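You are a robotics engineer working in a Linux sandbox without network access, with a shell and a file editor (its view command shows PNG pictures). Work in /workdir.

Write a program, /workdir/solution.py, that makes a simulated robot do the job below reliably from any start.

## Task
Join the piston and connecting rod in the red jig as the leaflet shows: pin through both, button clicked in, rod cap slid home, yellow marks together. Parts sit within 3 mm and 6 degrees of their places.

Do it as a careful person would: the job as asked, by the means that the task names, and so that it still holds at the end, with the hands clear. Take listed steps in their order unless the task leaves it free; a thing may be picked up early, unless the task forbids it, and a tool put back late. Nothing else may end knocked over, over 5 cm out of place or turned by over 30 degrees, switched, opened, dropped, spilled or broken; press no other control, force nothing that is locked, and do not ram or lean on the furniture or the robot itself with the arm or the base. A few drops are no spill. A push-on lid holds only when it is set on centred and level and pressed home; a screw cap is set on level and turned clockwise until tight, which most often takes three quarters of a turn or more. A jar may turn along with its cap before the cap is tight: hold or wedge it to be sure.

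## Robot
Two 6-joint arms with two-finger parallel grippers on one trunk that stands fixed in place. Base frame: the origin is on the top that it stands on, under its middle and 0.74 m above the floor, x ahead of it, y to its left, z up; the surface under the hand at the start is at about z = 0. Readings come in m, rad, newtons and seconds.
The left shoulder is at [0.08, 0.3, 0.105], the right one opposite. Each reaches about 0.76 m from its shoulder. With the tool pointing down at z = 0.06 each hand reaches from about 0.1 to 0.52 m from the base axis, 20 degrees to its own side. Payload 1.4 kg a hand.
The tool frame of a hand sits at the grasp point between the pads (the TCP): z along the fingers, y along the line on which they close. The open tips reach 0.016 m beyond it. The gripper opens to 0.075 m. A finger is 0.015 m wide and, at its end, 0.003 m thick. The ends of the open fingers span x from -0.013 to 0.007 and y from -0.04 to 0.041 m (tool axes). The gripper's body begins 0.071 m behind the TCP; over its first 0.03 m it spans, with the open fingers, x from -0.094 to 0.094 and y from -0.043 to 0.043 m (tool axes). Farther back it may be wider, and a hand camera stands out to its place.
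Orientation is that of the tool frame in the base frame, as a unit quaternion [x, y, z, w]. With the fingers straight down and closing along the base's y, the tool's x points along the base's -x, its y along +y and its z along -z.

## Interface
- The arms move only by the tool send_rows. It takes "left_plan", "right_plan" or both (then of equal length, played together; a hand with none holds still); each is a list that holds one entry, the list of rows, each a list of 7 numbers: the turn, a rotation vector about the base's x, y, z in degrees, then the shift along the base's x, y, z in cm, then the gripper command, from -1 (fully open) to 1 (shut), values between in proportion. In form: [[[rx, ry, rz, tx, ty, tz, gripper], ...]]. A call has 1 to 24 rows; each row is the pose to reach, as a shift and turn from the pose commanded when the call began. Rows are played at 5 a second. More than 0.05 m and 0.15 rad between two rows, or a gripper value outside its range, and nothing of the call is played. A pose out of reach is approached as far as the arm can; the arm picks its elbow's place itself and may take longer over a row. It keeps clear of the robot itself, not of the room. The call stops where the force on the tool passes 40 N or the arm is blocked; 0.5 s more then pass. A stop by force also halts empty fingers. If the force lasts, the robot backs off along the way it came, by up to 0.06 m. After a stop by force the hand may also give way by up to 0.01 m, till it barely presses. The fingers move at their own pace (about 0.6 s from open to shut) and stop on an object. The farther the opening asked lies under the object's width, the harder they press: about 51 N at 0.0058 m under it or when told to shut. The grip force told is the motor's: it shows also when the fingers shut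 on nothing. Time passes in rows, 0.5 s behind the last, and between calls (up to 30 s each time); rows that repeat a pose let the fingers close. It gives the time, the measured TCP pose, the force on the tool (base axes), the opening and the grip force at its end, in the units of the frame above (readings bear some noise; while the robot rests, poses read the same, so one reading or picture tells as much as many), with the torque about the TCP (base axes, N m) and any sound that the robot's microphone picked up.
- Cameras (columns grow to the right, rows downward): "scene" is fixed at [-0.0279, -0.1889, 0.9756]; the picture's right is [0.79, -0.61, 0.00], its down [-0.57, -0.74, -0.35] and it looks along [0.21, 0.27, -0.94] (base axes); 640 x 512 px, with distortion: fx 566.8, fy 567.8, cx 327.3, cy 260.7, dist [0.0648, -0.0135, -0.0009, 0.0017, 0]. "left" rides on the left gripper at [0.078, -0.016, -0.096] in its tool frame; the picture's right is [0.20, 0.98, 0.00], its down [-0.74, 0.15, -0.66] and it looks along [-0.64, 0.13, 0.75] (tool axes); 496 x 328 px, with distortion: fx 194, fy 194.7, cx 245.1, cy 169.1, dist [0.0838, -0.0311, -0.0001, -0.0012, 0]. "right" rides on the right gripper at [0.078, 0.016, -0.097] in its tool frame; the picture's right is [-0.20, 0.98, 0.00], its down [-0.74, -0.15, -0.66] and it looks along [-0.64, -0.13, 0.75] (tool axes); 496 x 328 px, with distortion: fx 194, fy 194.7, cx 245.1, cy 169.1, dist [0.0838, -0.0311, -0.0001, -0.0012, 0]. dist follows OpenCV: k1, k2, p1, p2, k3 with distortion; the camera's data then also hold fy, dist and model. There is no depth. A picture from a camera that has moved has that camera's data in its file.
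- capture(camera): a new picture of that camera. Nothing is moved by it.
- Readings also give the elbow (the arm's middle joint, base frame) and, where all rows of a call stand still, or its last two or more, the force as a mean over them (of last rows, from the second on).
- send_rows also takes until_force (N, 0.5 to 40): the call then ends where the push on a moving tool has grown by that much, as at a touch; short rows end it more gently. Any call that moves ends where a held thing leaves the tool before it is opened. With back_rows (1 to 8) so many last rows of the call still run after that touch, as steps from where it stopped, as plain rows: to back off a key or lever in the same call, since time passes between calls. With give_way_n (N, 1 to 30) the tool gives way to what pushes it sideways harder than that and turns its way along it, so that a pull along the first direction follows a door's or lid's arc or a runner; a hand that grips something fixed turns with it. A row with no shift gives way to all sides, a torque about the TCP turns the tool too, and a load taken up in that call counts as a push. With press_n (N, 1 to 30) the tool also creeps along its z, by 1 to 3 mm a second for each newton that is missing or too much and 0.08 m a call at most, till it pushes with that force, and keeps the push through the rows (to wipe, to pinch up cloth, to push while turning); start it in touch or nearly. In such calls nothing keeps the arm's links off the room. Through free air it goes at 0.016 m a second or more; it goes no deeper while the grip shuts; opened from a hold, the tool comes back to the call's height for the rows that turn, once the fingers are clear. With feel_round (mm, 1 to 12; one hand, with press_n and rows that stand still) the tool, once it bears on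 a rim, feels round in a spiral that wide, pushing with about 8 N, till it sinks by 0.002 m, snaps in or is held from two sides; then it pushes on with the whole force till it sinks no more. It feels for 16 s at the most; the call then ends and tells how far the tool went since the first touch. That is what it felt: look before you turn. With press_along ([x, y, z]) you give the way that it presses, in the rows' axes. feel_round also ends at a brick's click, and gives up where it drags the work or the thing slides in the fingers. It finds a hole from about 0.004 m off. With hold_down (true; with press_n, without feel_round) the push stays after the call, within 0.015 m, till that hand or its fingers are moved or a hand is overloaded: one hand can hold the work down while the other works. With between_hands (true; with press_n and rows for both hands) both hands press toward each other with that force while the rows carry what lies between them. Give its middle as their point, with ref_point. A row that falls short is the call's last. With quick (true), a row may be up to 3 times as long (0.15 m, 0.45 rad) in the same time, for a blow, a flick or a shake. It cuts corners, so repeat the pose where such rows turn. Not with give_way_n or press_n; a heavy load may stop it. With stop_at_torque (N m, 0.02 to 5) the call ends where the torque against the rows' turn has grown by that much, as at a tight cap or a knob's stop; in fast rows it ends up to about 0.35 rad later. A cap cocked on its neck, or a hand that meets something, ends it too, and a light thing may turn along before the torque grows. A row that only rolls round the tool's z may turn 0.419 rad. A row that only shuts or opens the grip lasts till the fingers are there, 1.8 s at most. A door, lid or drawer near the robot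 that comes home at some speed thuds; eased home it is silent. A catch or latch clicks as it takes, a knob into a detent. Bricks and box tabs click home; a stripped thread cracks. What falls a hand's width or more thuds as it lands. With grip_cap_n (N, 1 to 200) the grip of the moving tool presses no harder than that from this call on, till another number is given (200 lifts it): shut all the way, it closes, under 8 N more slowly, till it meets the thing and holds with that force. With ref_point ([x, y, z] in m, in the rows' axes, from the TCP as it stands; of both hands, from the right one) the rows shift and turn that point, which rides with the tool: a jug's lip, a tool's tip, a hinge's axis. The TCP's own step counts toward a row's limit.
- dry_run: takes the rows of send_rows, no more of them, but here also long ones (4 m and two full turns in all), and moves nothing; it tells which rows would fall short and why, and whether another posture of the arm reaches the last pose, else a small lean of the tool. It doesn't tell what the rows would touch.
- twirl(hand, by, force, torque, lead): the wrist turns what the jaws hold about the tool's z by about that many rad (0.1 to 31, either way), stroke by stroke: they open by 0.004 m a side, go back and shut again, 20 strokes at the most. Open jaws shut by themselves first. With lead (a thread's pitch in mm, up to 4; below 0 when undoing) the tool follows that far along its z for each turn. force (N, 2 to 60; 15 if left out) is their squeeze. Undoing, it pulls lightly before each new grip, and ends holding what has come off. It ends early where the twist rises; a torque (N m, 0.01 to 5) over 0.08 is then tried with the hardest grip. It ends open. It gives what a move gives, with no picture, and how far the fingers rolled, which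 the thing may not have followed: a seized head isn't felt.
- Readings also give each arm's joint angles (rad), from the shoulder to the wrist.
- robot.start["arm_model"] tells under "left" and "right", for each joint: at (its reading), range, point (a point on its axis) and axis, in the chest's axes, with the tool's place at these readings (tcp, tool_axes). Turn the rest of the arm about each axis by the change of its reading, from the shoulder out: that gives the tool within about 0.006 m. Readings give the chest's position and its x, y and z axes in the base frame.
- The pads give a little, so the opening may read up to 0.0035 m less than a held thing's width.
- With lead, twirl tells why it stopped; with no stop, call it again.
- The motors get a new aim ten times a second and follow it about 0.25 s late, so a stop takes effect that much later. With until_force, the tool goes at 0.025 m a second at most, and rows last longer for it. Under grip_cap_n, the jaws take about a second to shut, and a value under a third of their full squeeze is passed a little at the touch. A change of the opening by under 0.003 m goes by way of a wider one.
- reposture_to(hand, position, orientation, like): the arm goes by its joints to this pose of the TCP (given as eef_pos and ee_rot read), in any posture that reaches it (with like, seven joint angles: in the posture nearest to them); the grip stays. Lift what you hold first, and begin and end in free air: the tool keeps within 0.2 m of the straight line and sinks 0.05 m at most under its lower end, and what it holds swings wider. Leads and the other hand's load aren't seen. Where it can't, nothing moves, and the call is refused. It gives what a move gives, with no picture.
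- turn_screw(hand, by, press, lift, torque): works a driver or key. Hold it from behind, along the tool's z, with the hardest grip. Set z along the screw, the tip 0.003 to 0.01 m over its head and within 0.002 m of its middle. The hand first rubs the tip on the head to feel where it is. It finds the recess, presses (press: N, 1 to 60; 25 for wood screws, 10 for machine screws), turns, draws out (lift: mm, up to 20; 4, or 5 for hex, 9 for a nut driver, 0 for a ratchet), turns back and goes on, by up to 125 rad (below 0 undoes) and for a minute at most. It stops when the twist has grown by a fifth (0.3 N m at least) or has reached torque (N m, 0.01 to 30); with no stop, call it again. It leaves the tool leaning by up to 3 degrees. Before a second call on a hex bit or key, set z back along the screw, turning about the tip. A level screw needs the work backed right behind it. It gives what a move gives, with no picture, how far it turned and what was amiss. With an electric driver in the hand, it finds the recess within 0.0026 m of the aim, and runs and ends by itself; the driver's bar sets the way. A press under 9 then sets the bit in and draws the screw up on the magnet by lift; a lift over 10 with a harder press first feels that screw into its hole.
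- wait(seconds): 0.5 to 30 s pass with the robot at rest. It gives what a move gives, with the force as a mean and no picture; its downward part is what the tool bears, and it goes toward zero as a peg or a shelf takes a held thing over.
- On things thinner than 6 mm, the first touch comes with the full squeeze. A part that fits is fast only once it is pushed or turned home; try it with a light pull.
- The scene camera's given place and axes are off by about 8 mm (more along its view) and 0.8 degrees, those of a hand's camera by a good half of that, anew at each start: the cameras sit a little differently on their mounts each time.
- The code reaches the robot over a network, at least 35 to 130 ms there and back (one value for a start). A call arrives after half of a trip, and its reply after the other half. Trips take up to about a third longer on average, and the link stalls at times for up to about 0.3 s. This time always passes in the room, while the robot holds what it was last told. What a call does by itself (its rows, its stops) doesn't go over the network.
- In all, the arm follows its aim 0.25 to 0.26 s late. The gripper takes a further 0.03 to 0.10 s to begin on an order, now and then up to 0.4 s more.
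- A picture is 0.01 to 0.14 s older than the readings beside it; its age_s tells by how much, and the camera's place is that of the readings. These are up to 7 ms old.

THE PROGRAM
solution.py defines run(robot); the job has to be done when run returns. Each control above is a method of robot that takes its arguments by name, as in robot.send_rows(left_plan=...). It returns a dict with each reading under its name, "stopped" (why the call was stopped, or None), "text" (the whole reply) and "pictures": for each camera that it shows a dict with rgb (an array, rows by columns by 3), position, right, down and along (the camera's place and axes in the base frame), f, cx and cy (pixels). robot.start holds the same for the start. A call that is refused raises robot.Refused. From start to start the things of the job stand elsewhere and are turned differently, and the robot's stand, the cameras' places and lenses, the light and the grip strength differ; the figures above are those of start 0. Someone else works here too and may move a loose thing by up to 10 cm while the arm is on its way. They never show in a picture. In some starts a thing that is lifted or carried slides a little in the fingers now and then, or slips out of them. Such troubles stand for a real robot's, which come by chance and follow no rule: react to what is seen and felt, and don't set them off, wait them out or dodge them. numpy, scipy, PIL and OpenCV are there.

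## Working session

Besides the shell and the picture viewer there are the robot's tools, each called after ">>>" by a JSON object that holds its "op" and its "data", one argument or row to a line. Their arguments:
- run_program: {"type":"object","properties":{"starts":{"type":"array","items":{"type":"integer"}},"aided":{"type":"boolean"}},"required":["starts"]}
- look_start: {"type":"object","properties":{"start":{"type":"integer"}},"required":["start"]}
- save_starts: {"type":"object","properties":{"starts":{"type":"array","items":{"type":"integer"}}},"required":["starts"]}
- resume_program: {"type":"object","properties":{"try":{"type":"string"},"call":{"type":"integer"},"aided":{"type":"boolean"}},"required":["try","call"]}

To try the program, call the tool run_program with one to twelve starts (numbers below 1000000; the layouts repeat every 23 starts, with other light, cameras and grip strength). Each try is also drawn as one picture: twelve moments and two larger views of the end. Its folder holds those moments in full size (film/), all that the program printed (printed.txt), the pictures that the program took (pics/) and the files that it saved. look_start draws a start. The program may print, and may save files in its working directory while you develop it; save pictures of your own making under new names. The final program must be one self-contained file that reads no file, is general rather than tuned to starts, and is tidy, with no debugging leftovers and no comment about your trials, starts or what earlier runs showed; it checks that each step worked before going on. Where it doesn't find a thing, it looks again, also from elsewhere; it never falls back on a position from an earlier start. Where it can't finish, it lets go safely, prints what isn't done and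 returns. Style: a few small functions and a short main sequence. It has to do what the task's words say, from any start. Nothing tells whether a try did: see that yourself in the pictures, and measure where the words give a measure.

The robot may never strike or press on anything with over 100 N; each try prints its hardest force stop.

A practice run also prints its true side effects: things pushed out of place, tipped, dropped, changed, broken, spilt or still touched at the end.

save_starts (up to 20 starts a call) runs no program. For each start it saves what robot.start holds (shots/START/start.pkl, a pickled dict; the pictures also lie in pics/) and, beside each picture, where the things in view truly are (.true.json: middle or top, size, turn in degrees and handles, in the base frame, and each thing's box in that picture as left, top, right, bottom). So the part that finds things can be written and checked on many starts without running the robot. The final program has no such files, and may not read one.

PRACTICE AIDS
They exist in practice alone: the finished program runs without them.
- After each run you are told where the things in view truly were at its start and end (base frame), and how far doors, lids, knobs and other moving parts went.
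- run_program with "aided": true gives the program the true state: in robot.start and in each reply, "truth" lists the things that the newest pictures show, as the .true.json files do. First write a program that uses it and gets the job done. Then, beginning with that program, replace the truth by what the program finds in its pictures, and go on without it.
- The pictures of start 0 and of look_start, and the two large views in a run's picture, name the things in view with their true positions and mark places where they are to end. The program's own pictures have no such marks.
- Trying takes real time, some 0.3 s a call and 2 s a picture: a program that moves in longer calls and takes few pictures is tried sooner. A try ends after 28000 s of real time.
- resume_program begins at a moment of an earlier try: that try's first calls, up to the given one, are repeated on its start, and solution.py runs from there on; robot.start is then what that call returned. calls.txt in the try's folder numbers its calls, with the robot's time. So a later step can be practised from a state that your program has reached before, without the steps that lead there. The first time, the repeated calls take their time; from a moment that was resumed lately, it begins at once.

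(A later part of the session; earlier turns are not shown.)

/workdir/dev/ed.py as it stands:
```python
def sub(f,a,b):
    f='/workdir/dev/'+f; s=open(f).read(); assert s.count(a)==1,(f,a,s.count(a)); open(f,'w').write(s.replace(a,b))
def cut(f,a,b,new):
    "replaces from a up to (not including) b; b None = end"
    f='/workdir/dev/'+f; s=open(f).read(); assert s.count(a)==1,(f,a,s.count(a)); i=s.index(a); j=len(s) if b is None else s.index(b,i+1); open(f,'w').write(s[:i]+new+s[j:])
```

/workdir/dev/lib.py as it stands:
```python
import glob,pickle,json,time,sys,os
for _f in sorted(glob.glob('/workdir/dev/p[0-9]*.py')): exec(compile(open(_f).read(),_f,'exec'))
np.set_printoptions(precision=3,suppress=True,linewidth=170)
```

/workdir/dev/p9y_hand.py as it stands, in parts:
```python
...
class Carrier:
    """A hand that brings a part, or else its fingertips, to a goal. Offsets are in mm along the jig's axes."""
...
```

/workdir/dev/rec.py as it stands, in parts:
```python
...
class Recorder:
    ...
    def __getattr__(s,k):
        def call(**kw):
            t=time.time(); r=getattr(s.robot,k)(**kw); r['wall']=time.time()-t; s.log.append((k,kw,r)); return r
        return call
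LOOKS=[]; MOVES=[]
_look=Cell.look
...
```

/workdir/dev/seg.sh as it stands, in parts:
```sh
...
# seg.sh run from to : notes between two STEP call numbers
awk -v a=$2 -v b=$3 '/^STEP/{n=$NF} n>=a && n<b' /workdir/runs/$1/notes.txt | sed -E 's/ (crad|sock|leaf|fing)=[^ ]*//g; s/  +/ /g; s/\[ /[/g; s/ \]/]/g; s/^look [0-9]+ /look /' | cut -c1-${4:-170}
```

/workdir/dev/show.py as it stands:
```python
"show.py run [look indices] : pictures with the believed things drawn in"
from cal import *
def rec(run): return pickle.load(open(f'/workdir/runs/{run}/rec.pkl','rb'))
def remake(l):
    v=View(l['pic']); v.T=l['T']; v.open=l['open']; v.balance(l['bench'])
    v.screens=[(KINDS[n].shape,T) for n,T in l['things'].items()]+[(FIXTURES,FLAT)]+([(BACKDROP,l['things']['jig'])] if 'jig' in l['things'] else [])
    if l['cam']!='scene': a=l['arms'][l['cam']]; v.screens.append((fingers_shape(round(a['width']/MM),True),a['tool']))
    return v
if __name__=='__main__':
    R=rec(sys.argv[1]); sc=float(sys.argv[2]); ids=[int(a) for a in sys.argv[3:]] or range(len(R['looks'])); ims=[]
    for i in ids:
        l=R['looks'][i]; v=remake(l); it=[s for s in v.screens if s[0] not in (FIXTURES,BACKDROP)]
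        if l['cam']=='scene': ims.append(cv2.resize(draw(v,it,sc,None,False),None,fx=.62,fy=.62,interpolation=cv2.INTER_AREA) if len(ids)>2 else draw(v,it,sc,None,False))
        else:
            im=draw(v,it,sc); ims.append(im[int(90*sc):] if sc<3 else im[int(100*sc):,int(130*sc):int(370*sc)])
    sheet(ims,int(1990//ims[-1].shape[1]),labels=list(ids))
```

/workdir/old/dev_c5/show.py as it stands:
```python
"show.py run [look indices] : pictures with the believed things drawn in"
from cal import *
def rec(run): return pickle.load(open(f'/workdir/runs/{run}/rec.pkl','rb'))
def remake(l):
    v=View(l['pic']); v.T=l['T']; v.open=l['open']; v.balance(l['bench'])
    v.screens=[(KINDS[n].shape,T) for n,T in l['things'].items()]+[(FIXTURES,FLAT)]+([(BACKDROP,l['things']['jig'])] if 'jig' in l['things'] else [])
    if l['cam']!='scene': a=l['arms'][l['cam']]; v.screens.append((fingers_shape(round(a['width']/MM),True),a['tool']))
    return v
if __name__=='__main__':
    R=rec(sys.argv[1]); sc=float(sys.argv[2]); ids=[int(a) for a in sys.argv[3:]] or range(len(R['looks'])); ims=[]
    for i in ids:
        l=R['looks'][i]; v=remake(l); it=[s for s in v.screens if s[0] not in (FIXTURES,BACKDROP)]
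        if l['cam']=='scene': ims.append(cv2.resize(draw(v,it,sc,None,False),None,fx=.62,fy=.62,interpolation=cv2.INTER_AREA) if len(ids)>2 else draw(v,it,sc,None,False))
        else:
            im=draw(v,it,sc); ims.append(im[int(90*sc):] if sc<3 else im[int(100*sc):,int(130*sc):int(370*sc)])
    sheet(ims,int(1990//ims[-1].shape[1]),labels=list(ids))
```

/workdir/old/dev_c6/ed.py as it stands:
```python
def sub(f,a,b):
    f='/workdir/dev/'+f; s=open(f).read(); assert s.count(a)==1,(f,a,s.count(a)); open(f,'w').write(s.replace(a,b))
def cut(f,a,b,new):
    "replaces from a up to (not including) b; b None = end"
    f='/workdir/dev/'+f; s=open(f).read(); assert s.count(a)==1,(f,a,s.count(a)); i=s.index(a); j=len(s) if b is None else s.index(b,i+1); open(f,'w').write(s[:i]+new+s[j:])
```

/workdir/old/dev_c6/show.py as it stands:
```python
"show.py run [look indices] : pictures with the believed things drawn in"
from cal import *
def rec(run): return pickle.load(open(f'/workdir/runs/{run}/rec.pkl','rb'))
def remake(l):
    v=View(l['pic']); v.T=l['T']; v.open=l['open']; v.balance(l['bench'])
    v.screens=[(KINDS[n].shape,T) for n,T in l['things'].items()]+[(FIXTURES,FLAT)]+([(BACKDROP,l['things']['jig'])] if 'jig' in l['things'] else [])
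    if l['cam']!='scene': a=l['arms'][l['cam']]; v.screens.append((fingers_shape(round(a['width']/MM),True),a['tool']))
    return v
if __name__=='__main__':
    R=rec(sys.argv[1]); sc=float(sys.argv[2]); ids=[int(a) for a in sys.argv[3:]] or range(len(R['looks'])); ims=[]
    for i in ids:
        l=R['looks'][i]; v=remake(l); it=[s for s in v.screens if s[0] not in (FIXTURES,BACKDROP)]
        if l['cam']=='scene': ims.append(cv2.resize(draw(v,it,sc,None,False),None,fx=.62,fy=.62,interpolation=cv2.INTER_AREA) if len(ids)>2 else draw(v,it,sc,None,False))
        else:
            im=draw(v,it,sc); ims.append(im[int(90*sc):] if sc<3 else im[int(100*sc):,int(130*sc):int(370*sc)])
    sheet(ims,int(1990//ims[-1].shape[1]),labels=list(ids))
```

View /workdir/v/a.png

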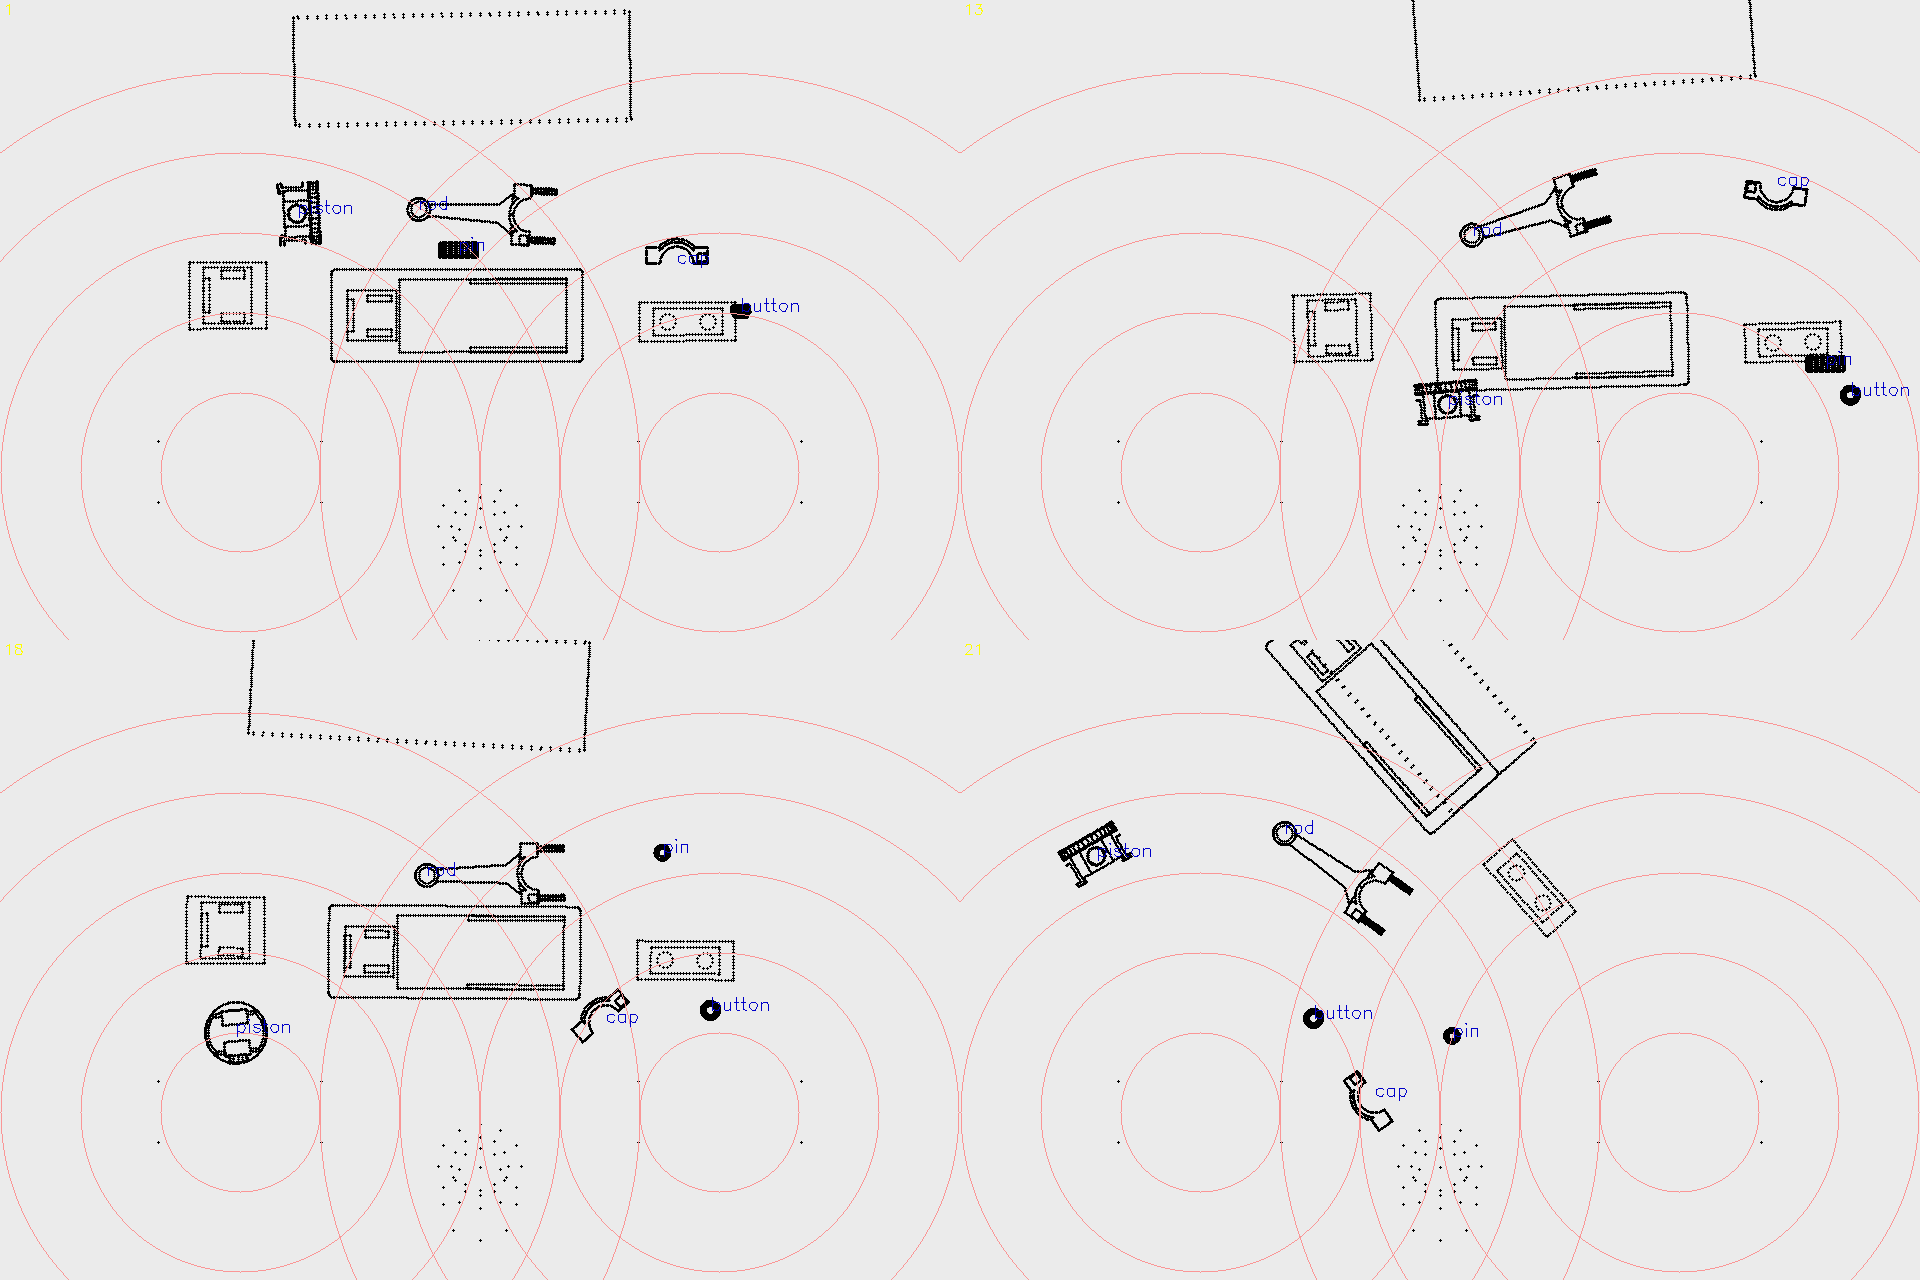

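```bash
cd /workdir; tail -qn1 runs/018_*/notes.txt | cut -c1-200; cat solution.py; rm -f /tmp/jig*.npy
```

```text
wall 1721 cpu 246 robot {'start': (1, 0), 'send_rows': (271, 1179), 'capture': (103, 159), 'reposture_to': (1, 0)} 1 1
wall 1498 cpu 219 robot {'start': (1, 0), 'capture': (82, 134), 'send_rows': (221, 1025)} 1 1
wall 1555 cpu 211 robot {'capture': (92, 146), 'send_rows': (253, 1066), 'start': (1, 0)} 1 1
wall 1702 cpu 260 robot {'capture': (92, 151), 'start': (1, 0), 'send_rows': (265, 1163)} 1 1
wall 1399 cpu 174 robot {'start': (1, 0), 'send_rows': (212, 967), 'capture': (80, 129)} 1 1
wall 3586 cpu 600 robot {'send_rows': (589, 2561), 'start': (1, 0), 'capture': (235, 290)} 1 1
import sys; sys.path.insert(0,'/workdir/dev')
from rec import *
run=guarded(lib.run)
```

```bash
cd /workdir/dev; python - <<'EOF'
from ed import *
sub('rec.py',"            t=time.time(); r=getattr","            if len(s.log)>LIMIT: raise RuntimeError('call limit')\n            t=time.time(); r=getattr")
sub('rec.py',"LOOKS=[]; MOVES=[]","LOOKS=[]; MOVES=[]; LIMIT=600")
EOF
python -c "import lib"
```

```text
(no output)
```

>>> {"op": "run_program", "data": {
  "starts": [1,2,4,5,7,8,9,10,13,15,20,21],
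  "aided": true
}}

```text
start 1: the program ran to its end; ended at 701 s after 172 calls; force stops 0; side effects: none; picture: runs/019_start1/film.png
truly, at the start (base frame, m): piston middle [0.383, 0.226, 0.038], turned 93.0 degrees; connecting rod middle [0.384, -0.002, 0.01], turned -93.0 degrees; gudgeon pin middle [0.337, 0.027, 0.009], turned 90.0 degrees; rod cap middle [0.336, -0.246, 0.01], turned 0.0 degrees; pin button middle [0.261, -0.326, 0.012], turned 1.0 degrees; rod nut carton middle [0.613, -0.399, 0.027], turned -88.0 degrees; leaflet middle [0.545, 0.022, 0.133], turned -89.0 degrees; scraper ring carton middle [0.623, 0.489, 0.04], turned -96.0 degrees; rod nut carton middle [0.624, -0.487, 0.027], turned -87.0 degrees; rod nut carton middle [0.608, -0.575, 0.027], turned -86.0 degrees; scraper ring carton middle [0.623, 0.582, 0.04], turned -86.0 degrees; scraper ring carton middle [0.62, 0.675, 0.04], turned -87.0 degrees
truly, at the end (base frame, m): piston middle [0.255, 0.14, 0.052], turned -90.0 degrees; connecting rod middle [0.255, 0.057, 0.051], turned -90.0 degrees; gudgeon pin middle [0.337, 0.027, 0.009], turned 90.0 degrees; rod cap middle [0.336, -0.246, 0.01], turned 0.0 degrees; pin button middle [0.261, -0.326, 0.012], turned 1.0 degrees
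Setback: no way to grasp the pin.
Setback: no way to grasp the pin.
Setback: no way to grasp the pin.
Setback: no way to grasp the pin.
Setback: no way to grasp the pin.
Setback: no way to grasp the pin.
Setback: no way to grasp the pin.
pin through piston and rod: NOT done
button clicked in: NOT done
cap slid home: NOT done

start 2: the program ran to its end; ended at 894 s after 294 calls; force stops 0; side effects: none; picture: runs/019_start2/film.png
truly, at the start (base frame, m): piston middle [0.271, 0.202, 0.038], turned -153.0 degrees; connecting rod middle [0.348, -0.009, 0.01], turned -88.0 degrees; gudgeon pin middle [0.322, -0.369, 0.024], turned -99.0 degrees; rod cap middle [0.117, -0.058, 0.01], turned 43.0 degrees; pin button middle [0.275, -0.066, 0.008], turned -93.0 degrees; scraper ring carton middle [0.573, 0.439, 0.04], turned -96.0 degrees; rod nut carton middle [0.563, -0.449, 0.027], turned -88.0 degrees; leaflet middle [0.524, 0.024, 0.133], turned -87.0 degrees; scraper ring carton middle [0.573, 0.532, 0.04], turned -86.0 degrees; rod nut carton middle [0.574, -0.537, 0.027], turned -87.0 degrees; rod nut carton middle [0.558, -0.625, 0.027], turned -86.0 degrees; scraper ring carton middle [0.57, 0.625, 0.04], turned -87.0 degrees
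truly, at the end (base frame, m): piston middle [0.205, 0.09, 0.052], turned -90.0 degrees; connecting rod middle [0.205, 0.007, 0.051], turned -90.0 degrees; rod cap middle [0.206, -0.068, 0.052], turned -90.0 degrees; pin button middle [0.205, 0.086, 0.083], turned 178.0 degrees; rod nut carton middle [0.563, -0.449, 0.027], turned -88.0 degrees
Setback: the rod is not under the hand.
Setback: the right arm was held up: out of reach.

start 4: the program ran to its end; ended at 636 s after 131 calls; force stops 0; side effects: none; picture: runs/019_start4/film.png
truly, at the start (base frame, m): piston middle [0.154, 0.143, 0.038], turned -163.0 degrees; connecting rod middle [0.368, 0.143, 0.01], turned -74.0 degrees; gudgeon pin middle [0.157, -0.182, 0.024], turned 37.0 degrees; rod cap middle [0.173, -0.051, 0.01], turned 138.0 degrees; pin button middle [0.323, -0.244, 0.008], turned 76.0 degrees; rod nut carton middle [0.613, -0.299, 0.027], turned -88.0 degrees; rod nut carton middle [0.624, -0.387, 0.027], turned -87.0 degrees; rod nut carton middle [0.608, -0.475, 0.027], turned -86.0 degrees; leaflet middle [0.584, 0.057, 0.133], turned -83.0 degrees; scraper ring carton middle [0.623, 0.589, 0.04], turned -96.0 degrees
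truly, at the end (base frame, m): piston middle [0.153, 0.142, 0.038], turned -159.0 degrees; connecting rod middle [0.368, 0.143, 0.01], turned -74.0 degrees; gudgeon pin middle [0.157, -0.182, 0.024], turned 37.0 degrees; rod cap middle [0.173, -0.051, 0.01], turned 138.0 degrees; pin button middle [0.323, -0.244, 0.008], turned 76.0 degrees; rod nut carton middle [0.613, -0.299, 0.027], turned -88.0 degrees
Setback: the fingers missed the piston.
Setback: the fingers missed the piston.
Setback: the fingers missed the piston.
Setback: the fingers missed the piston.
Setback: the fingers missed the piston.
Setback: the fingers missed the piston.
Setback: the fingers missed the piston.
piston in the cradle: NOT done
pin through piston and rod: NOT done
button clicked in: NOT done
cap slid home: NOT done

start 5: the program ran to its end; ended at 1350 s after 428 calls; force stops 0; side effects: none; picture: runs/019_start5/film.png
truly, at the start (base frame, m): piston middle [0.311, 0.329, 0.038], turned 171.0 degrees; connecting rod middle [0.361, 0.013, 0.01], turned -98.0 degrees; gudgeon pin middle [0.323, -0.218, 0.024], turned 25.0 degrees; rod cap middle [0.325, -0.159, 0.01], turned -119.0 degrees; pin button middle [0.187, -0.181, 0.008], turned 31.0 degrees; leaflet middle [0.585, 0.149, 0.133], turned -95.0 degrees; rod nut carton middle [0.613, -0.299, 0.027], turned -88.0 degrees; rod nut carton middle [0.624, -0.387, 0.027], turned -87.0 degrees; scraper ring carton middle [0.623, 0.589, 0.04], turned -96.0 degrees
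truly, at the end (base frame, m): piston middle [0.255, 0.24, 0.052], turned -90.0 degrees; connecting rod middle [0.255, 0.158, 0.051], turned -90.0 degrees; rod cap middle [0.254, 0.082, 0.052], turned -90.0 degrees; pin button middle [0.255, 0.236, 0.083], turned 6.0 degrees; rod nut carton middle [0.613, -0.299, 0.027], turned -88.0 degrees
Setback: the fingers missed the rod.
Setback: the fingers missed the rod.
Setback: the right arm was held up: stopped in row 1 (right hand): the held thing left the tool; the commanded pose is now the measured one.
To report: the cap slipped from the fingers and was dropped.

start 7: the program ran to its end; ended at 1199 s after 372 calls; force stops 0; side effects: none; picture: runs/019_start7/film.png
truly, at the start (base frame, m): piston middle [0.364, 0.425, 0.038], turned 150.0 degrees; connecting rod middle [0.361, 0.106, 0.01], turned -86.0 degrees; gudgeon pin middle [0.044, -0.071, 0.024], turned 128.0 degrees; rod cap middle [0.257, -0.256, 0.01], turned -138.0 degrees; pin button middle [0.187, 0.102, 0.008], turned 155.0 degrees; rod nut carton middle [0.613, -0.299, 0.027], turned -88.0 degrees; rod nut carton middle [0.624, -0.387, 0.027], turned -87.0 degrees; leaflet middle [0.573, 0.065, 0.133], turned -79.0 degrees; rod nut carton middle [0.608, -0.475, 0.027], turned -86.0 degrees; scraper ring carton middle [0.623, 0.589, 0.04], turned -96.0 degrees
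truly, at the end (base frame, m): piston middle [0.255, 0.24, 0.052], turned -90.0 degrees; connecting rod middle [0.255, 0.157, 0.051], turned -90.0 degrees; rod cap middle [0.255, 0.082, 0.052], turned -90.0 degrees; pin button middle [0.255, 0.236, 0.083], turned -114.0 degrees; rod nut carton middle [0.613, -0.299, 0.027], turned -88.0 degrees

start 8: the simulator could not run this start; take another

start 9: the simulator could not run this start; take another

start 10: the simulator could not run this start; take another

start 13: the program ran to its end; ended at 841 s after 294 calls; force stops 0; side effects: none; picture: runs/019_start13/film.png
truly, at the start (base frame, m): piston middle [0.147, -0.009, 0.038], turned -175.0 degrees; connecting rod middle [0.379, -0.115, 0.01], turned -73.0 degrees; gudgeon pin middle [0.195, -0.482, 0.009], turned -89.0 degrees; rod cap middle [0.403, -0.419, 0.01], turned 172.0 degrees; pin button middle [0.156, -0.513, 0.008], turned -39.0 degrees; leaflet middle [0.588, -0.181, 0.133], turned -86.0 degrees; scraper ring carton middle [0.623, 0.289, 0.04], turned -96.0 degrees; scraper ring carton middle [0.623, 0.382, 0.04], turned -86.0 degrees; scraper ring carton middle [0.62, 0.475, 0.04], turned -87.0 degrees; rod nut carton middle [0.613, -0.599, 0.027], turned -88.0 degrees
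truly, at the end (base frame, m): piston middle [0.255, -0.06, 0.052], turned -90.0 degrees; connecting rod middle [0.255, -0.143, 0.051], turned -90.0 degrees; gudgeon pin middle [0.255, -0.064, 0.051], turned 11.0 degrees; rod cap middle [0.256, -0.218, 0.052], turned -90.0 degrees; pin button middle [0.255, -0.064, 0.083], turned 30.0 degrees; scraper ring carton middle [0.623, 0.289, 0.04], turned -96.0 degrees
Setback: the right arm was held up: stopped in row 8 (right hand): the held thing left the tool; the commanded pose is now the measured one.
To report: the cap slipped from the fingers and was dropped.
Setback: the right arm was held up: stopped in row 8 (right hand): the held thing left the tool; the commanded pose is now the measured one.
To report: the cap slipped from the fingers and was dropped.

start 15: the program did not end by itself; ended at 229 s after 46 calls; force stops 0; side effects: none; picture: runs/019_start15/film.png
truly, at the start (base frame, m): piston middle [0.25, 0.337, 0.038], turned -11.0 degrees; connecting rod middle [0.282, 0.007, 0.01], turned -73.0 degrees; gudgeon pin middle [0.002, -0.193, 0.024], turned 159.0 degrees; rod cap middle [0.254, -0.183, 0.01], turned 161.0 degrees; pin button middle [0.168, -0.168, 0.011], turned -144.0 degrees; rod nut carton middle [0.513, -0.399, 0.027], turned -88.0 degrees; rod nut carton middle [0.524, -0.487, 0.027], turned -87.0 degrees; leaflet middle [0.483, 0.032, 0.133], turned -84.0 degrees; rod nut carton middle [0.508, -0.575, 0.027], turned -86.0 degrees; scraper ring carton middle [0.523, 0.582, 0.04], turned -86.0 degrees; scraper ring carton middle [0.52, 0.675, 0.04], turned -87.0 degrees
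truly, at the end (base frame, m): piston middle [0.268, 0.243, 0.038], turned -34.0 degrees; connecting rod middle [0.282, 0.007, 0.01], turned -73.0 degrees; gudgeon pin middle [0.002, -0.193, 0.024], turned 159.0 degrees; rod cap middle [0.254, -0.183, 0.01], turned 161.0 degrees; pin button middle [0.168, -0.168, 0.011], turned -144.0 degrees

start 20: the program ran to its end; ended at 857 s after 271 calls; force stops 0; side effects: none; picture: runs/019_start20/film.png
truly, at the start (base frame, m): piston middle [0.159, -0.121, 0.038], turned 15.0 degrees; connecting rod middle [0.318, -0.046, 0.01], turned 131.0 degrees; gudgeon pin middle [0.514, -0.575, 0.024], turned -128.0 degrees; rod cap middle [0.548, -0.328, 0.01], turned -49.0 degrees; pin button middle [0.402, -0.361, 0.008], turned 133.0 degrees; scraper ring carton middle [0.307, 0.362, 0.04], turned -51.0 degrees; scraper ring carton middle [0.241, 0.428, 0.04], turned -41.0 degrees; leaflet middle [0.609, -0.044, 0.133], turned -57.0 degrees
truly, at the end (base frame, m): piston middle [0.294, -0.145, 0.052], turned -45.0 degrees; connecting rod middle [0.352, -0.203, 0.051], turned -45.0 degrees; gudgeon pin middle [0.296, -0.148, 0.051], turned -160.0 degrees; rod cap middle [0.405, -0.257, 0.052], turned -45.0 degrees; pin button middle [0.297, -0.148, 0.083], turned 29.0 degrees; scraper ring carton middle [0.307, 0.362, 0.04], turned -51.0 degrees; scraper ring carton middle [0.241, 0.428, 0.04], turned -41.0 degrees; scraper ring carton middle [0.174, 0.492, 0.04], turned -42.0 degrees
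Setback: the right arm was held up: stopped in row 8 (right hand): the held thing left the tool; the commanded pose is now the measured one.
To report: the cap slipped from the fingers and was dropped.

start 21: the program ran to its end; ended at 691 s after 245 calls; force stops 0; side effects: none; picture: runs/019_start21/film.png
truly, at the start (base frame, m): piston middle [0.382, 0.431, 0.038], turned -150.0 degrees; connecting rod middle [0.363, 0.13, 0.01], turned -125.0 degrees; gudgeon pin middle [0.155, -0.015, 0.024], turned 87.0 degrees; rod cap middle [0.071, 0.094, 0.01], turned 125.0 degrees; pin button middle [0.177, 0.158, 0.008], turned 30.0 degrees; rod nut carton middle [0.293, -0.291, 0.027], turned -133.0 degrees; rod nut carton middle [0.238, -0.361, 0.027], turned -132.0 degrees; rod nut carton middle [0.165, -0.412, 0.027], turned -131.0 degrees; leaflet middle [0.623, 0.084, 0.133], turned -139.0 degrees
truly, at the end (base frame, m): piston middle [0.42, 0.343, 0.052], turned -135.0 degrees; connecting rod middle [0.362, 0.285, 0.051], turned -135.0 degrees; rod cap middle [0.309, 0.231, 0.052], turned -135.0 degrees; pin button middle [0.418, 0.34, 0.083], turned 154.0 degrees; rod nut carton middle [0.293, -0.291, 0.027], turned -133.0 degrees; rod nut carton middle [0.238, -0.361, 0.027], turned -132.0 degrees; rod nut carton middle [0.165, -0.412, 0.027], turned -131.0 degrees
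```

```bash
cd /workdir; free -m; ls runs | grep 019; for r in runs/019_*; do echo $r $(tail -n1 $r/notes.txt | cut -c1-150); done; cat runs/019_start15/printed.txt | tail -5; dmesg 2>/dev/null | tail -5
```

```text
               total        used        free      shared  buff/cache   available
Mem:            3984         287        3789          13          63        3697
Swap:              0           0           0
019_start1
019_start10
019_start13
019_start15
019_start2
019_start20
019_start21
019_start4
019_start5
019_start7
019_start8
019_start9
runs/019_start1 wall 2128 cpu 246 robot {'send_rows': (117, 1114), 'start': (1, 0), 'capture': (55, 112)} 1 1
runs/019_start10 look 43 left c123 jig=0.68/0.7/3 crad=0.33/1.0/5 pin=0.53/0.2/0 rod=0.70/0.4/1
runs/019_start13 wall 2348 cpu 247 robot {'capture': (84, 131), 'start': (1, 0), 'send_rows': (208, 963), 'reposture_to': (2, 6)} 1 1
runs/019_start15 look 17 right c46
runs/019_start2 wall 2441 cpu 291 robot {'reposture_to': (1, 1), 'send_rows': (210, 1090), 'start': (1, 0), 'capture': (83, 125)} 1 1
runs/019_start20 wall 2343 cpu 229 robot {'reposture_to': (1, 1), 'start': (1, 0), 'send_rows': (195, 957), 'capture': (75, 528)} 1 1
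runs/019_start21 wall 2163 cpu 235 robot {'start': (1, 0), 'send_rows': (177, 785), 'capture': (68, 112)} 1 1
runs/019_start4 wall 1975 cpu 222 robot {'start': (1, 0), 'send_rows': (96, 1023), 'capture': (35, 70)} 1 1
runs/019_start5 wall 2814 cpu 326 robot {'capture': (108, 574), 'send_rows': (319, 1251), 'start': (1, 0), 'reposture_to': (1, 1)} 1 1
runs/019_start7 wall 2697 cpu 351 robot {'capture': (109, 186), 'send_rows': (263, 1212), 'start': (1, 0)} 1 1
runs/019_start8 look 38 right c118 jig=0.56/0.5/1 rod=0.51/0.7/4
runs/019_start9 width 43.6 in hand [ 0.2 0. -0.2 0. 1.5 0. ]
```

```bash
cd /workdir/dev; for s in 5 13 20; do echo == $s; grep -B7 -A3 'held thing left' ../runs/019_start$s/notes.txt | sed -E 's/ (crad|sock|leaf|fing|jig)=[^ ]*//g; s/  +/ /g; s/\[ /[/g' | cut -c1-140; done
```

```text
== 5
after c314: piston [-27.9 -0.3 51.6] [-0.2 0. 0. ] rod [-27.2 -0.2 51. ] [0. -0.1 -0.1] pin [-27.9 -0.3 51.6] [-0.2 0. 0. ] button [-26.9 -0
STEP lay_cap call 314
look 83 left c316 cap=0.53/1.0/4
take cap right lean 9 open 30 c316 cap [0.315 -0.16 0.009] tilt 1 | true off [-10. -1. -1.] tilt 0
look 84 right c320 cap=0.65/1.0/3
 width 9.9 in hand [-0. 0. 0. 0. -3.9 0. ]
look 85 right c328 cap=0.05/0.7/0
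PRINT Setback: the right arm was held up: stopped in row 1 (right hand): the held thing left the tool; the commanded pose is now the measure
PRINT To report: the cap slipped from the fingers and was dropped.
relocate cap c332
look 86 right c334
== 13
look 59 right c204 rod=0.51/0.7/0 pist=0.53/0.9/1 butt=0.76/0.7/1
after c204: piston [-27.6 0.3 51.4] [-0.3 0.2 -0. ] rod [-27.3 0.2 51. ] [-0.4 -0.2 0.2] pin [-27.6 0.3 51.4] [-0.3 0.2 -0. ] button [-26.5 
STEP lay_cap call 204
look 60 right c206 cap=0.45/1.0/1
take cap right lean 0 open 30 c206 cap [0.398 -0.418 0.008] tilt 0 | true off [-5. 1. -2.] tilt 0
look 61 right c208 cap=0.51/1.0/1
 width 11.7 in hand [0. 0. -0. 0. 0.2 0. ]
PRINT Setback: the right arm was held up: stopped in row 8 (right hand): the held thing left the tool; the commanded pose is now the measure
PRINT To report: the cap slipped from the fingers and was dropped.
relocate cap c215
look 62 right c217
--
look 64 right c221 cap=0.66/1.0/1
after c221: piston [-27.6 0.3 51.4] [-0.3 0.2 -0. ] rod [-27.3 0.2 51.1] [-0.3 -0.1 0.2] pin [-27.6 0.3 51.4] [-0.3 0.2 -0. ] button [-26.5 
STEP lay_cap call 221
look 65 right c223 cap=0.45/1.0/0
take cap right lean 9 open 30 c223 cap [0.398 -0.418 0.008] tilt 1 | true off [-6. 0. -2.] tilt 0
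look 66 right c225 cap=0.55/1.0/2
 width 10.5 in hand [0.5 0. 0.6 0. 4.1 0. ]
PRINT Setback: the right arm was held up: stopped in row 8 (right hand): the held thing left the tool; the commanded pose is now the measure
PRINT To report: the cap slipped from the fingers and was dropped.
relocate cap c232
look 67 right c234
== 20
look 56 right c190 rod=0.65/0.6/1 pist=0.58/0.9/4 butt=0.86/0.6/0
after c190: piston [-28.2 0. 51.1] [0. 0.1 0. ] rod [-27.1 -0.4 50.8] [-0. 0.1 0.2] pin [-28.2 0. 51.1] [0. 0.1 0. ] button [-27.1 0.1 81.6]
STEP lay_cap call 190
look 57 right c192 cap=0.56/1.0/2
take cap right lean 20 open 30 c192 cap [0.54 -0.333 0.008] tilt 0 | true off [-8. -5. -2.] tilt 0
look 58 right c195 cap=0.69/1.0/3
 width 9.9 in hand [0.2 0. 0.7 0. 13.9 0. ]
PRINT Setback: the right arm was held up: stopped in row 8 (right hand): the held thing left the tool; the commanded pose is now the measure
PRINT To report: the cap slipped from the fingers and was dropped.
relocate cap c205
look 59 right c207 rod=0.52/0.6/0
```

```bash
cd /workdir/dev; export OMP_NUM_THREADS=1; for s in 2 5 7 13 20 21; do echo == $s; awk '/^STEP lay_cap/{p=1} p' ../runs/019_start$s/notes.txt | grep -E 'take|width|arrive|held thing|confirm' | sed -E 's/  +/ /g; s/\[ /[/g' | cut -c1-110; done; python - <<'EOF'
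from t10 import *
for run,a,b in (('019_start13',208,216),('019_start20',196,206),('019_start5',321,333)):
    R=rec(run)
    for i,(k,kw,r) in enumerate(R['calls']):
        if a<=i<=b and k=='send_rows':
            t=r.get('truth'); t=t['things'] if isinstance(t,dict) else t; c=next((x for x in t or [] if x['name']=='rod cap'),{})
            print(run,i,len(kw['right_plan'][0]),np.round(r['right_eef_pos'],3),r['right_gripper_width'],r['right_gripper_force'],r['right_contact_force'],r.get('heard'),(r['stopped'] or '')[:20])
EOF
```

```text
== 2
take cap right lean 10 open 30 c231 cap [0.106 -0.057 0.009] tilt 0 | true off [-11. 1. -1.] tilt 0
take cap right lean 10 open 30 c242 cap [0.106 -0.057 0.009] tilt 0 | true off [-11. 1. -1.] tilt 0
 width 9.9 in hand [-0.2 0. 0.1 0. -2.7 0. ]
 arrive() c253 at [0.2 -2.7 50.3] [-0.9 -0. 0.3] F[-4.5 -3.6 -4.7] w9.6 
take cap right lean 0 open 30 c261 cap [0.19 -0.115 0.051] tilt 0 | true off [-12. -0. -4.] tilt 5
 width 11.7 in hand [-1.1 0. -0.3 0. 1.7 0. ]
== 5
take cap right lean 9 open 30 c316 cap [0.315 -0.16 0.009] tilt 1 | true off [-10. -1. -1.] tilt 0
 width 9.9 in hand [-0. 0. 0. 0. -3.9 0. ]
PRINT Setback: the right arm was held up: stopped in row 1 (right hand): the held thing left the tool; the com
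confirm True c340 cap [0.328 -0.145 0.007] tilt 1 | true off [-11. -3. -3.] tilt 0
take cap right lean 10 open 30 c345 cap [0.327 -0.141 0.008] tilt 0 | true off [-12. 1. -2.] tilt 0
 width 10.2 in hand [-0.3 0. 0.5 0. 13.3 0. ]
 arrive() c356 at [2.2 -0.9 53.5] [-3.5 2.7 0.7] F[-3.7 -8. -4.6] w10.0 
take cap left lean 0 open 30 c378 cap [0.244 0.038 0.051] tilt 0 | true off [-11. -1. -1.] tilt 0
 width 9.2 in hand [1.8 0. 4.5 0. 12.6 0. ]
take cap left lean 10 open 30 c408 cap [0.244 0.08 0.051] tilt 0 | true off [-11. -2. -1.] tilt 0
 width 9.5 in hand [1.1 0. 0.9 0. -4.8 0. ]
== 7
take cap right lean 9 open 30 c315 cap [0.248 -0.251 0.008] tilt 1 | true off [-9. 5. -2.] tilt 0
 width 9.5 in hand [-0.8 0. 0.3 0. 3.8 0. ]
 arrive() c325 at [1.6 2.5 53. ] [0.7 0.2 -0.7] F[-3.7 -8.2 -5.6] w9.3 
take cap left lean 0 open 30 c347 cap [0.241 0.046 0.051] tilt 0 | true off [-14. 4. -1.] tilt 0
 width 10.0 in hand [0.6 0. 2.5 0. 4.3 0. ]
== 13
take cap right lean 0 open 30 c206 cap [0.398 -0.418 0.008] tilt 0 | true off [-5. 1. -2.] tilt 0
 width 11.7 in hand [0. 0. -0. 0. 0.2 0. ]
PRINT Setback: the right arm was held up: stopped in row 8 (right hand): the held thing left the tool; the com
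take cap right lean 9 open 30 c223 cap [0.398 -0.418 0.008] tilt 1 | true off [-6. 0. -2.] tilt 0
 width 10.5 in hand [0.5 0. 0.6 0. 4.1 0. ]
PRINT Setback: the right arm was held up: stopped in row 8 (right hand): the held thing left the tool; the com
confirm True c240 cap [0.4 -0.418 0.009] tilt 0 | true off [-5. 2. -1.] tilt 0
take cap right lean 20 open 30 c243 cap [0.4 -0.418 0.009] tilt 0 | true off [-5. 2. -1.] tilt 0
 width 9.3 in hand [-1.1 0. 1.1 0. 2.8 0. ]
 arrive() c254 at [0. -0.6 53.5] [0.7 0.7 -0.6] F[3.6 0.4 3.1] w9.3 
take cap right lean 0 open 30 c269 cap [0.251 -0.261 0.051] tilt 0 | true off [-5. -0. -1.] tilt 0
 width 11.1 in hand [-1.3 0. 0.6 0. -3.1 0. ]
== 20
take cap right lean 20 open 30 c192 cap [0.54 -0.333 0.008] tilt 0 | true off [-8. -5. -2.] tilt 0
 width 9.9 in hand [0.2 0. 0.7 0. 13.9 0. ]
PRINT Setback: the right arm was held up: stopped in row 8 (right hand): the held thing left the tool; the com
confirm True c214 cap [0.545 -0.336 0.008] tilt 0 | true off [-9. -5. -2.] tilt 0
take cap right lean 20 open 30 c217 cap [0.545 -0.335 0.008] tilt 0 | true off [-9. -4. -2.] tilt 0
 width 10.2 in hand [-0.9 0. -2. 0. 3.5 0. ]
 arrive() c229 at [-5.2 -0.6 44.5] [-0.8 1.2 0.3] F[4.6 0.9 -1.6] w9.2 
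take cap right lean 10 open 30 c245 cap [0.428 -0.291 0.051] tilt 0 | true off [-8. -3. -1.] tilt 0
 width 9.9 in hand [-1.3 0. -0.7 0. 0.8 0. ]
== 21
take cap left lean 10 open 30 c193 cap [0.07 0.094 0.009] tilt 0 | true off [-1. 0. -1.] tilt 0
 width 10.1 in hand [0.3 0. 0.5 0. 3.3 0. ]
 arrive() c206 at [1.1 -0.9 49.8] [-0.3 -0.1 -1. ] F[-6.1 2. -4.3] w9.9 
take cap left lean 0 open 30 c217 cap [0.276 0.198 0.051] tilt 0 | true off [1. -3. -4.] tilt 5
 width 12.0 in hand [0.6 0. -0. 0. 1.1 0. ]
019_start13 209 6 [ 0.395 -0.416  0.055] 0.0294 0.1 [-0.5, -0.8, 3.5] None 
019_start13 210 10 [ 0.394 -0.414  0.018] 0.0294 0.0 [-0.5, 0.1, 2.3] None 
019_start13 211 5 [ 0.395 -0.414  0.019] 0.0117 58.3 [-2.1, 1.1, 0.3] None 
019_start13 212 8 [ 0.396 -0.415  0.07 ] 0.0 39.6 [-0.9, -0.3, -0.4] None stopped in row 8 (ri
019_start13 214 3 [ 0.396 -0.416  0.07 ] 0.0 39.5 [0.1, -0.3, -1.1] None 
019_start13 215 8 [ 0.396 -0.416  0.118] 0.0 39.9 [-0.2, 0.1, -4.0] None 
019_start13 216 5 [ 0.393 -0.435  0.146] 0.0 39.6 [0.3, 1.2, -3.5] None 
019_start20 196 6 [ 0.553 -0.341  0.06 ] 0.0304 0.1 [1.7, -1.8, 3.0] None 
019_start20 197 10 [ 0.553 -0.339  0.024] 0.0304 0.0 [1.0, -1.1, 2.9] None 
019_start20 198 5 [ 0.556 -0.339  0.024] 0.0304 0.1 [-6.4, 1.0, 0.4] None 
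019_start20 199 5 [ 0.554 -0.339  0.022] 0.0304 0.1 [5.7, -0.9, 2.3] None 
019_start20 200 5 [ 0.554 -0.338  0.021] 0.0304 0.0 [-4.3, 1.1, 1.0] None 
019_start20 201 5 [ 0.554 -0.338  0.022] 0.0099 54.5 [-4.4, 0.3, -0.8] None 
019_start20 202 8 [ 0.557 -0.339  0.076] 0.0 39.8 [6.0, -0.4, 3.9] None stopped in row 8 (ri
019_start20 204 3 [ 0.557 -0.339  0.077] 0.0 39.6 [0.4, 0.2, 0.1] None 
019_start20 205 8 [ 0.556 -0.338  0.128] 0.0 40.2 [-15.0, 2.2, -5.6] None 
019_start20 206 13 [ 0.544 -0.305  0.138] 0.0 39.1 [5.2, -0.1, 0.6] None 
019_start5 321 6 [ 0.321 -0.162  0.056] 0.0301 0.0 [0.3, -1.2, 4.2] None 
019_start5 322 9 [ 0.321 -0.161  0.021] 0.0301 0.1 [-0.3, -0.4, 3.8] None 
019_start5 323 5 [ 0.32  -0.162  0.022] 0.0301 0.1 [-0.9, -0.1, -0.3] None 
019_start5 324 5 [ 0.32  -0.162  0.022] 0.0301 0.0 [-1.8, -0.5, 2.2] None 
019_start5 325 5 [ 0.319 -0.162  0.02 ] 0.0301 0.1 [-3.5, -2.4, 0.1] None 
019_start5 326 5 [ 0.319 -0.161  0.021] 0.0099 57.6 [-2.5, -2.3, 0.4] None 
019_start5 327 8 [ 0.32  -0.162  0.073] 0.0 42.4 [0.0, -1.0, -3.6] None 
019_start5 329 17 [ 0.321 -0.162  0.074] 0.0 42.0 [0.7, -1.1, 0.1] None stopped in row 1 (ri
019_start5 331 3 [ 0.321 -0.162  0.074] 0.0 42.7 [-0.7, 0.3, -1.0] None 
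019_start5 332 8 [ 0.32  -0.164  0.122] 0.0 42.2 [-0.7, 0.5, -4.3] None 
019_start5 333 13 [ 0.337 -0.218  0.13 ] 0.0 43.1 [-0.7, 1.7, 1.7] None 
```

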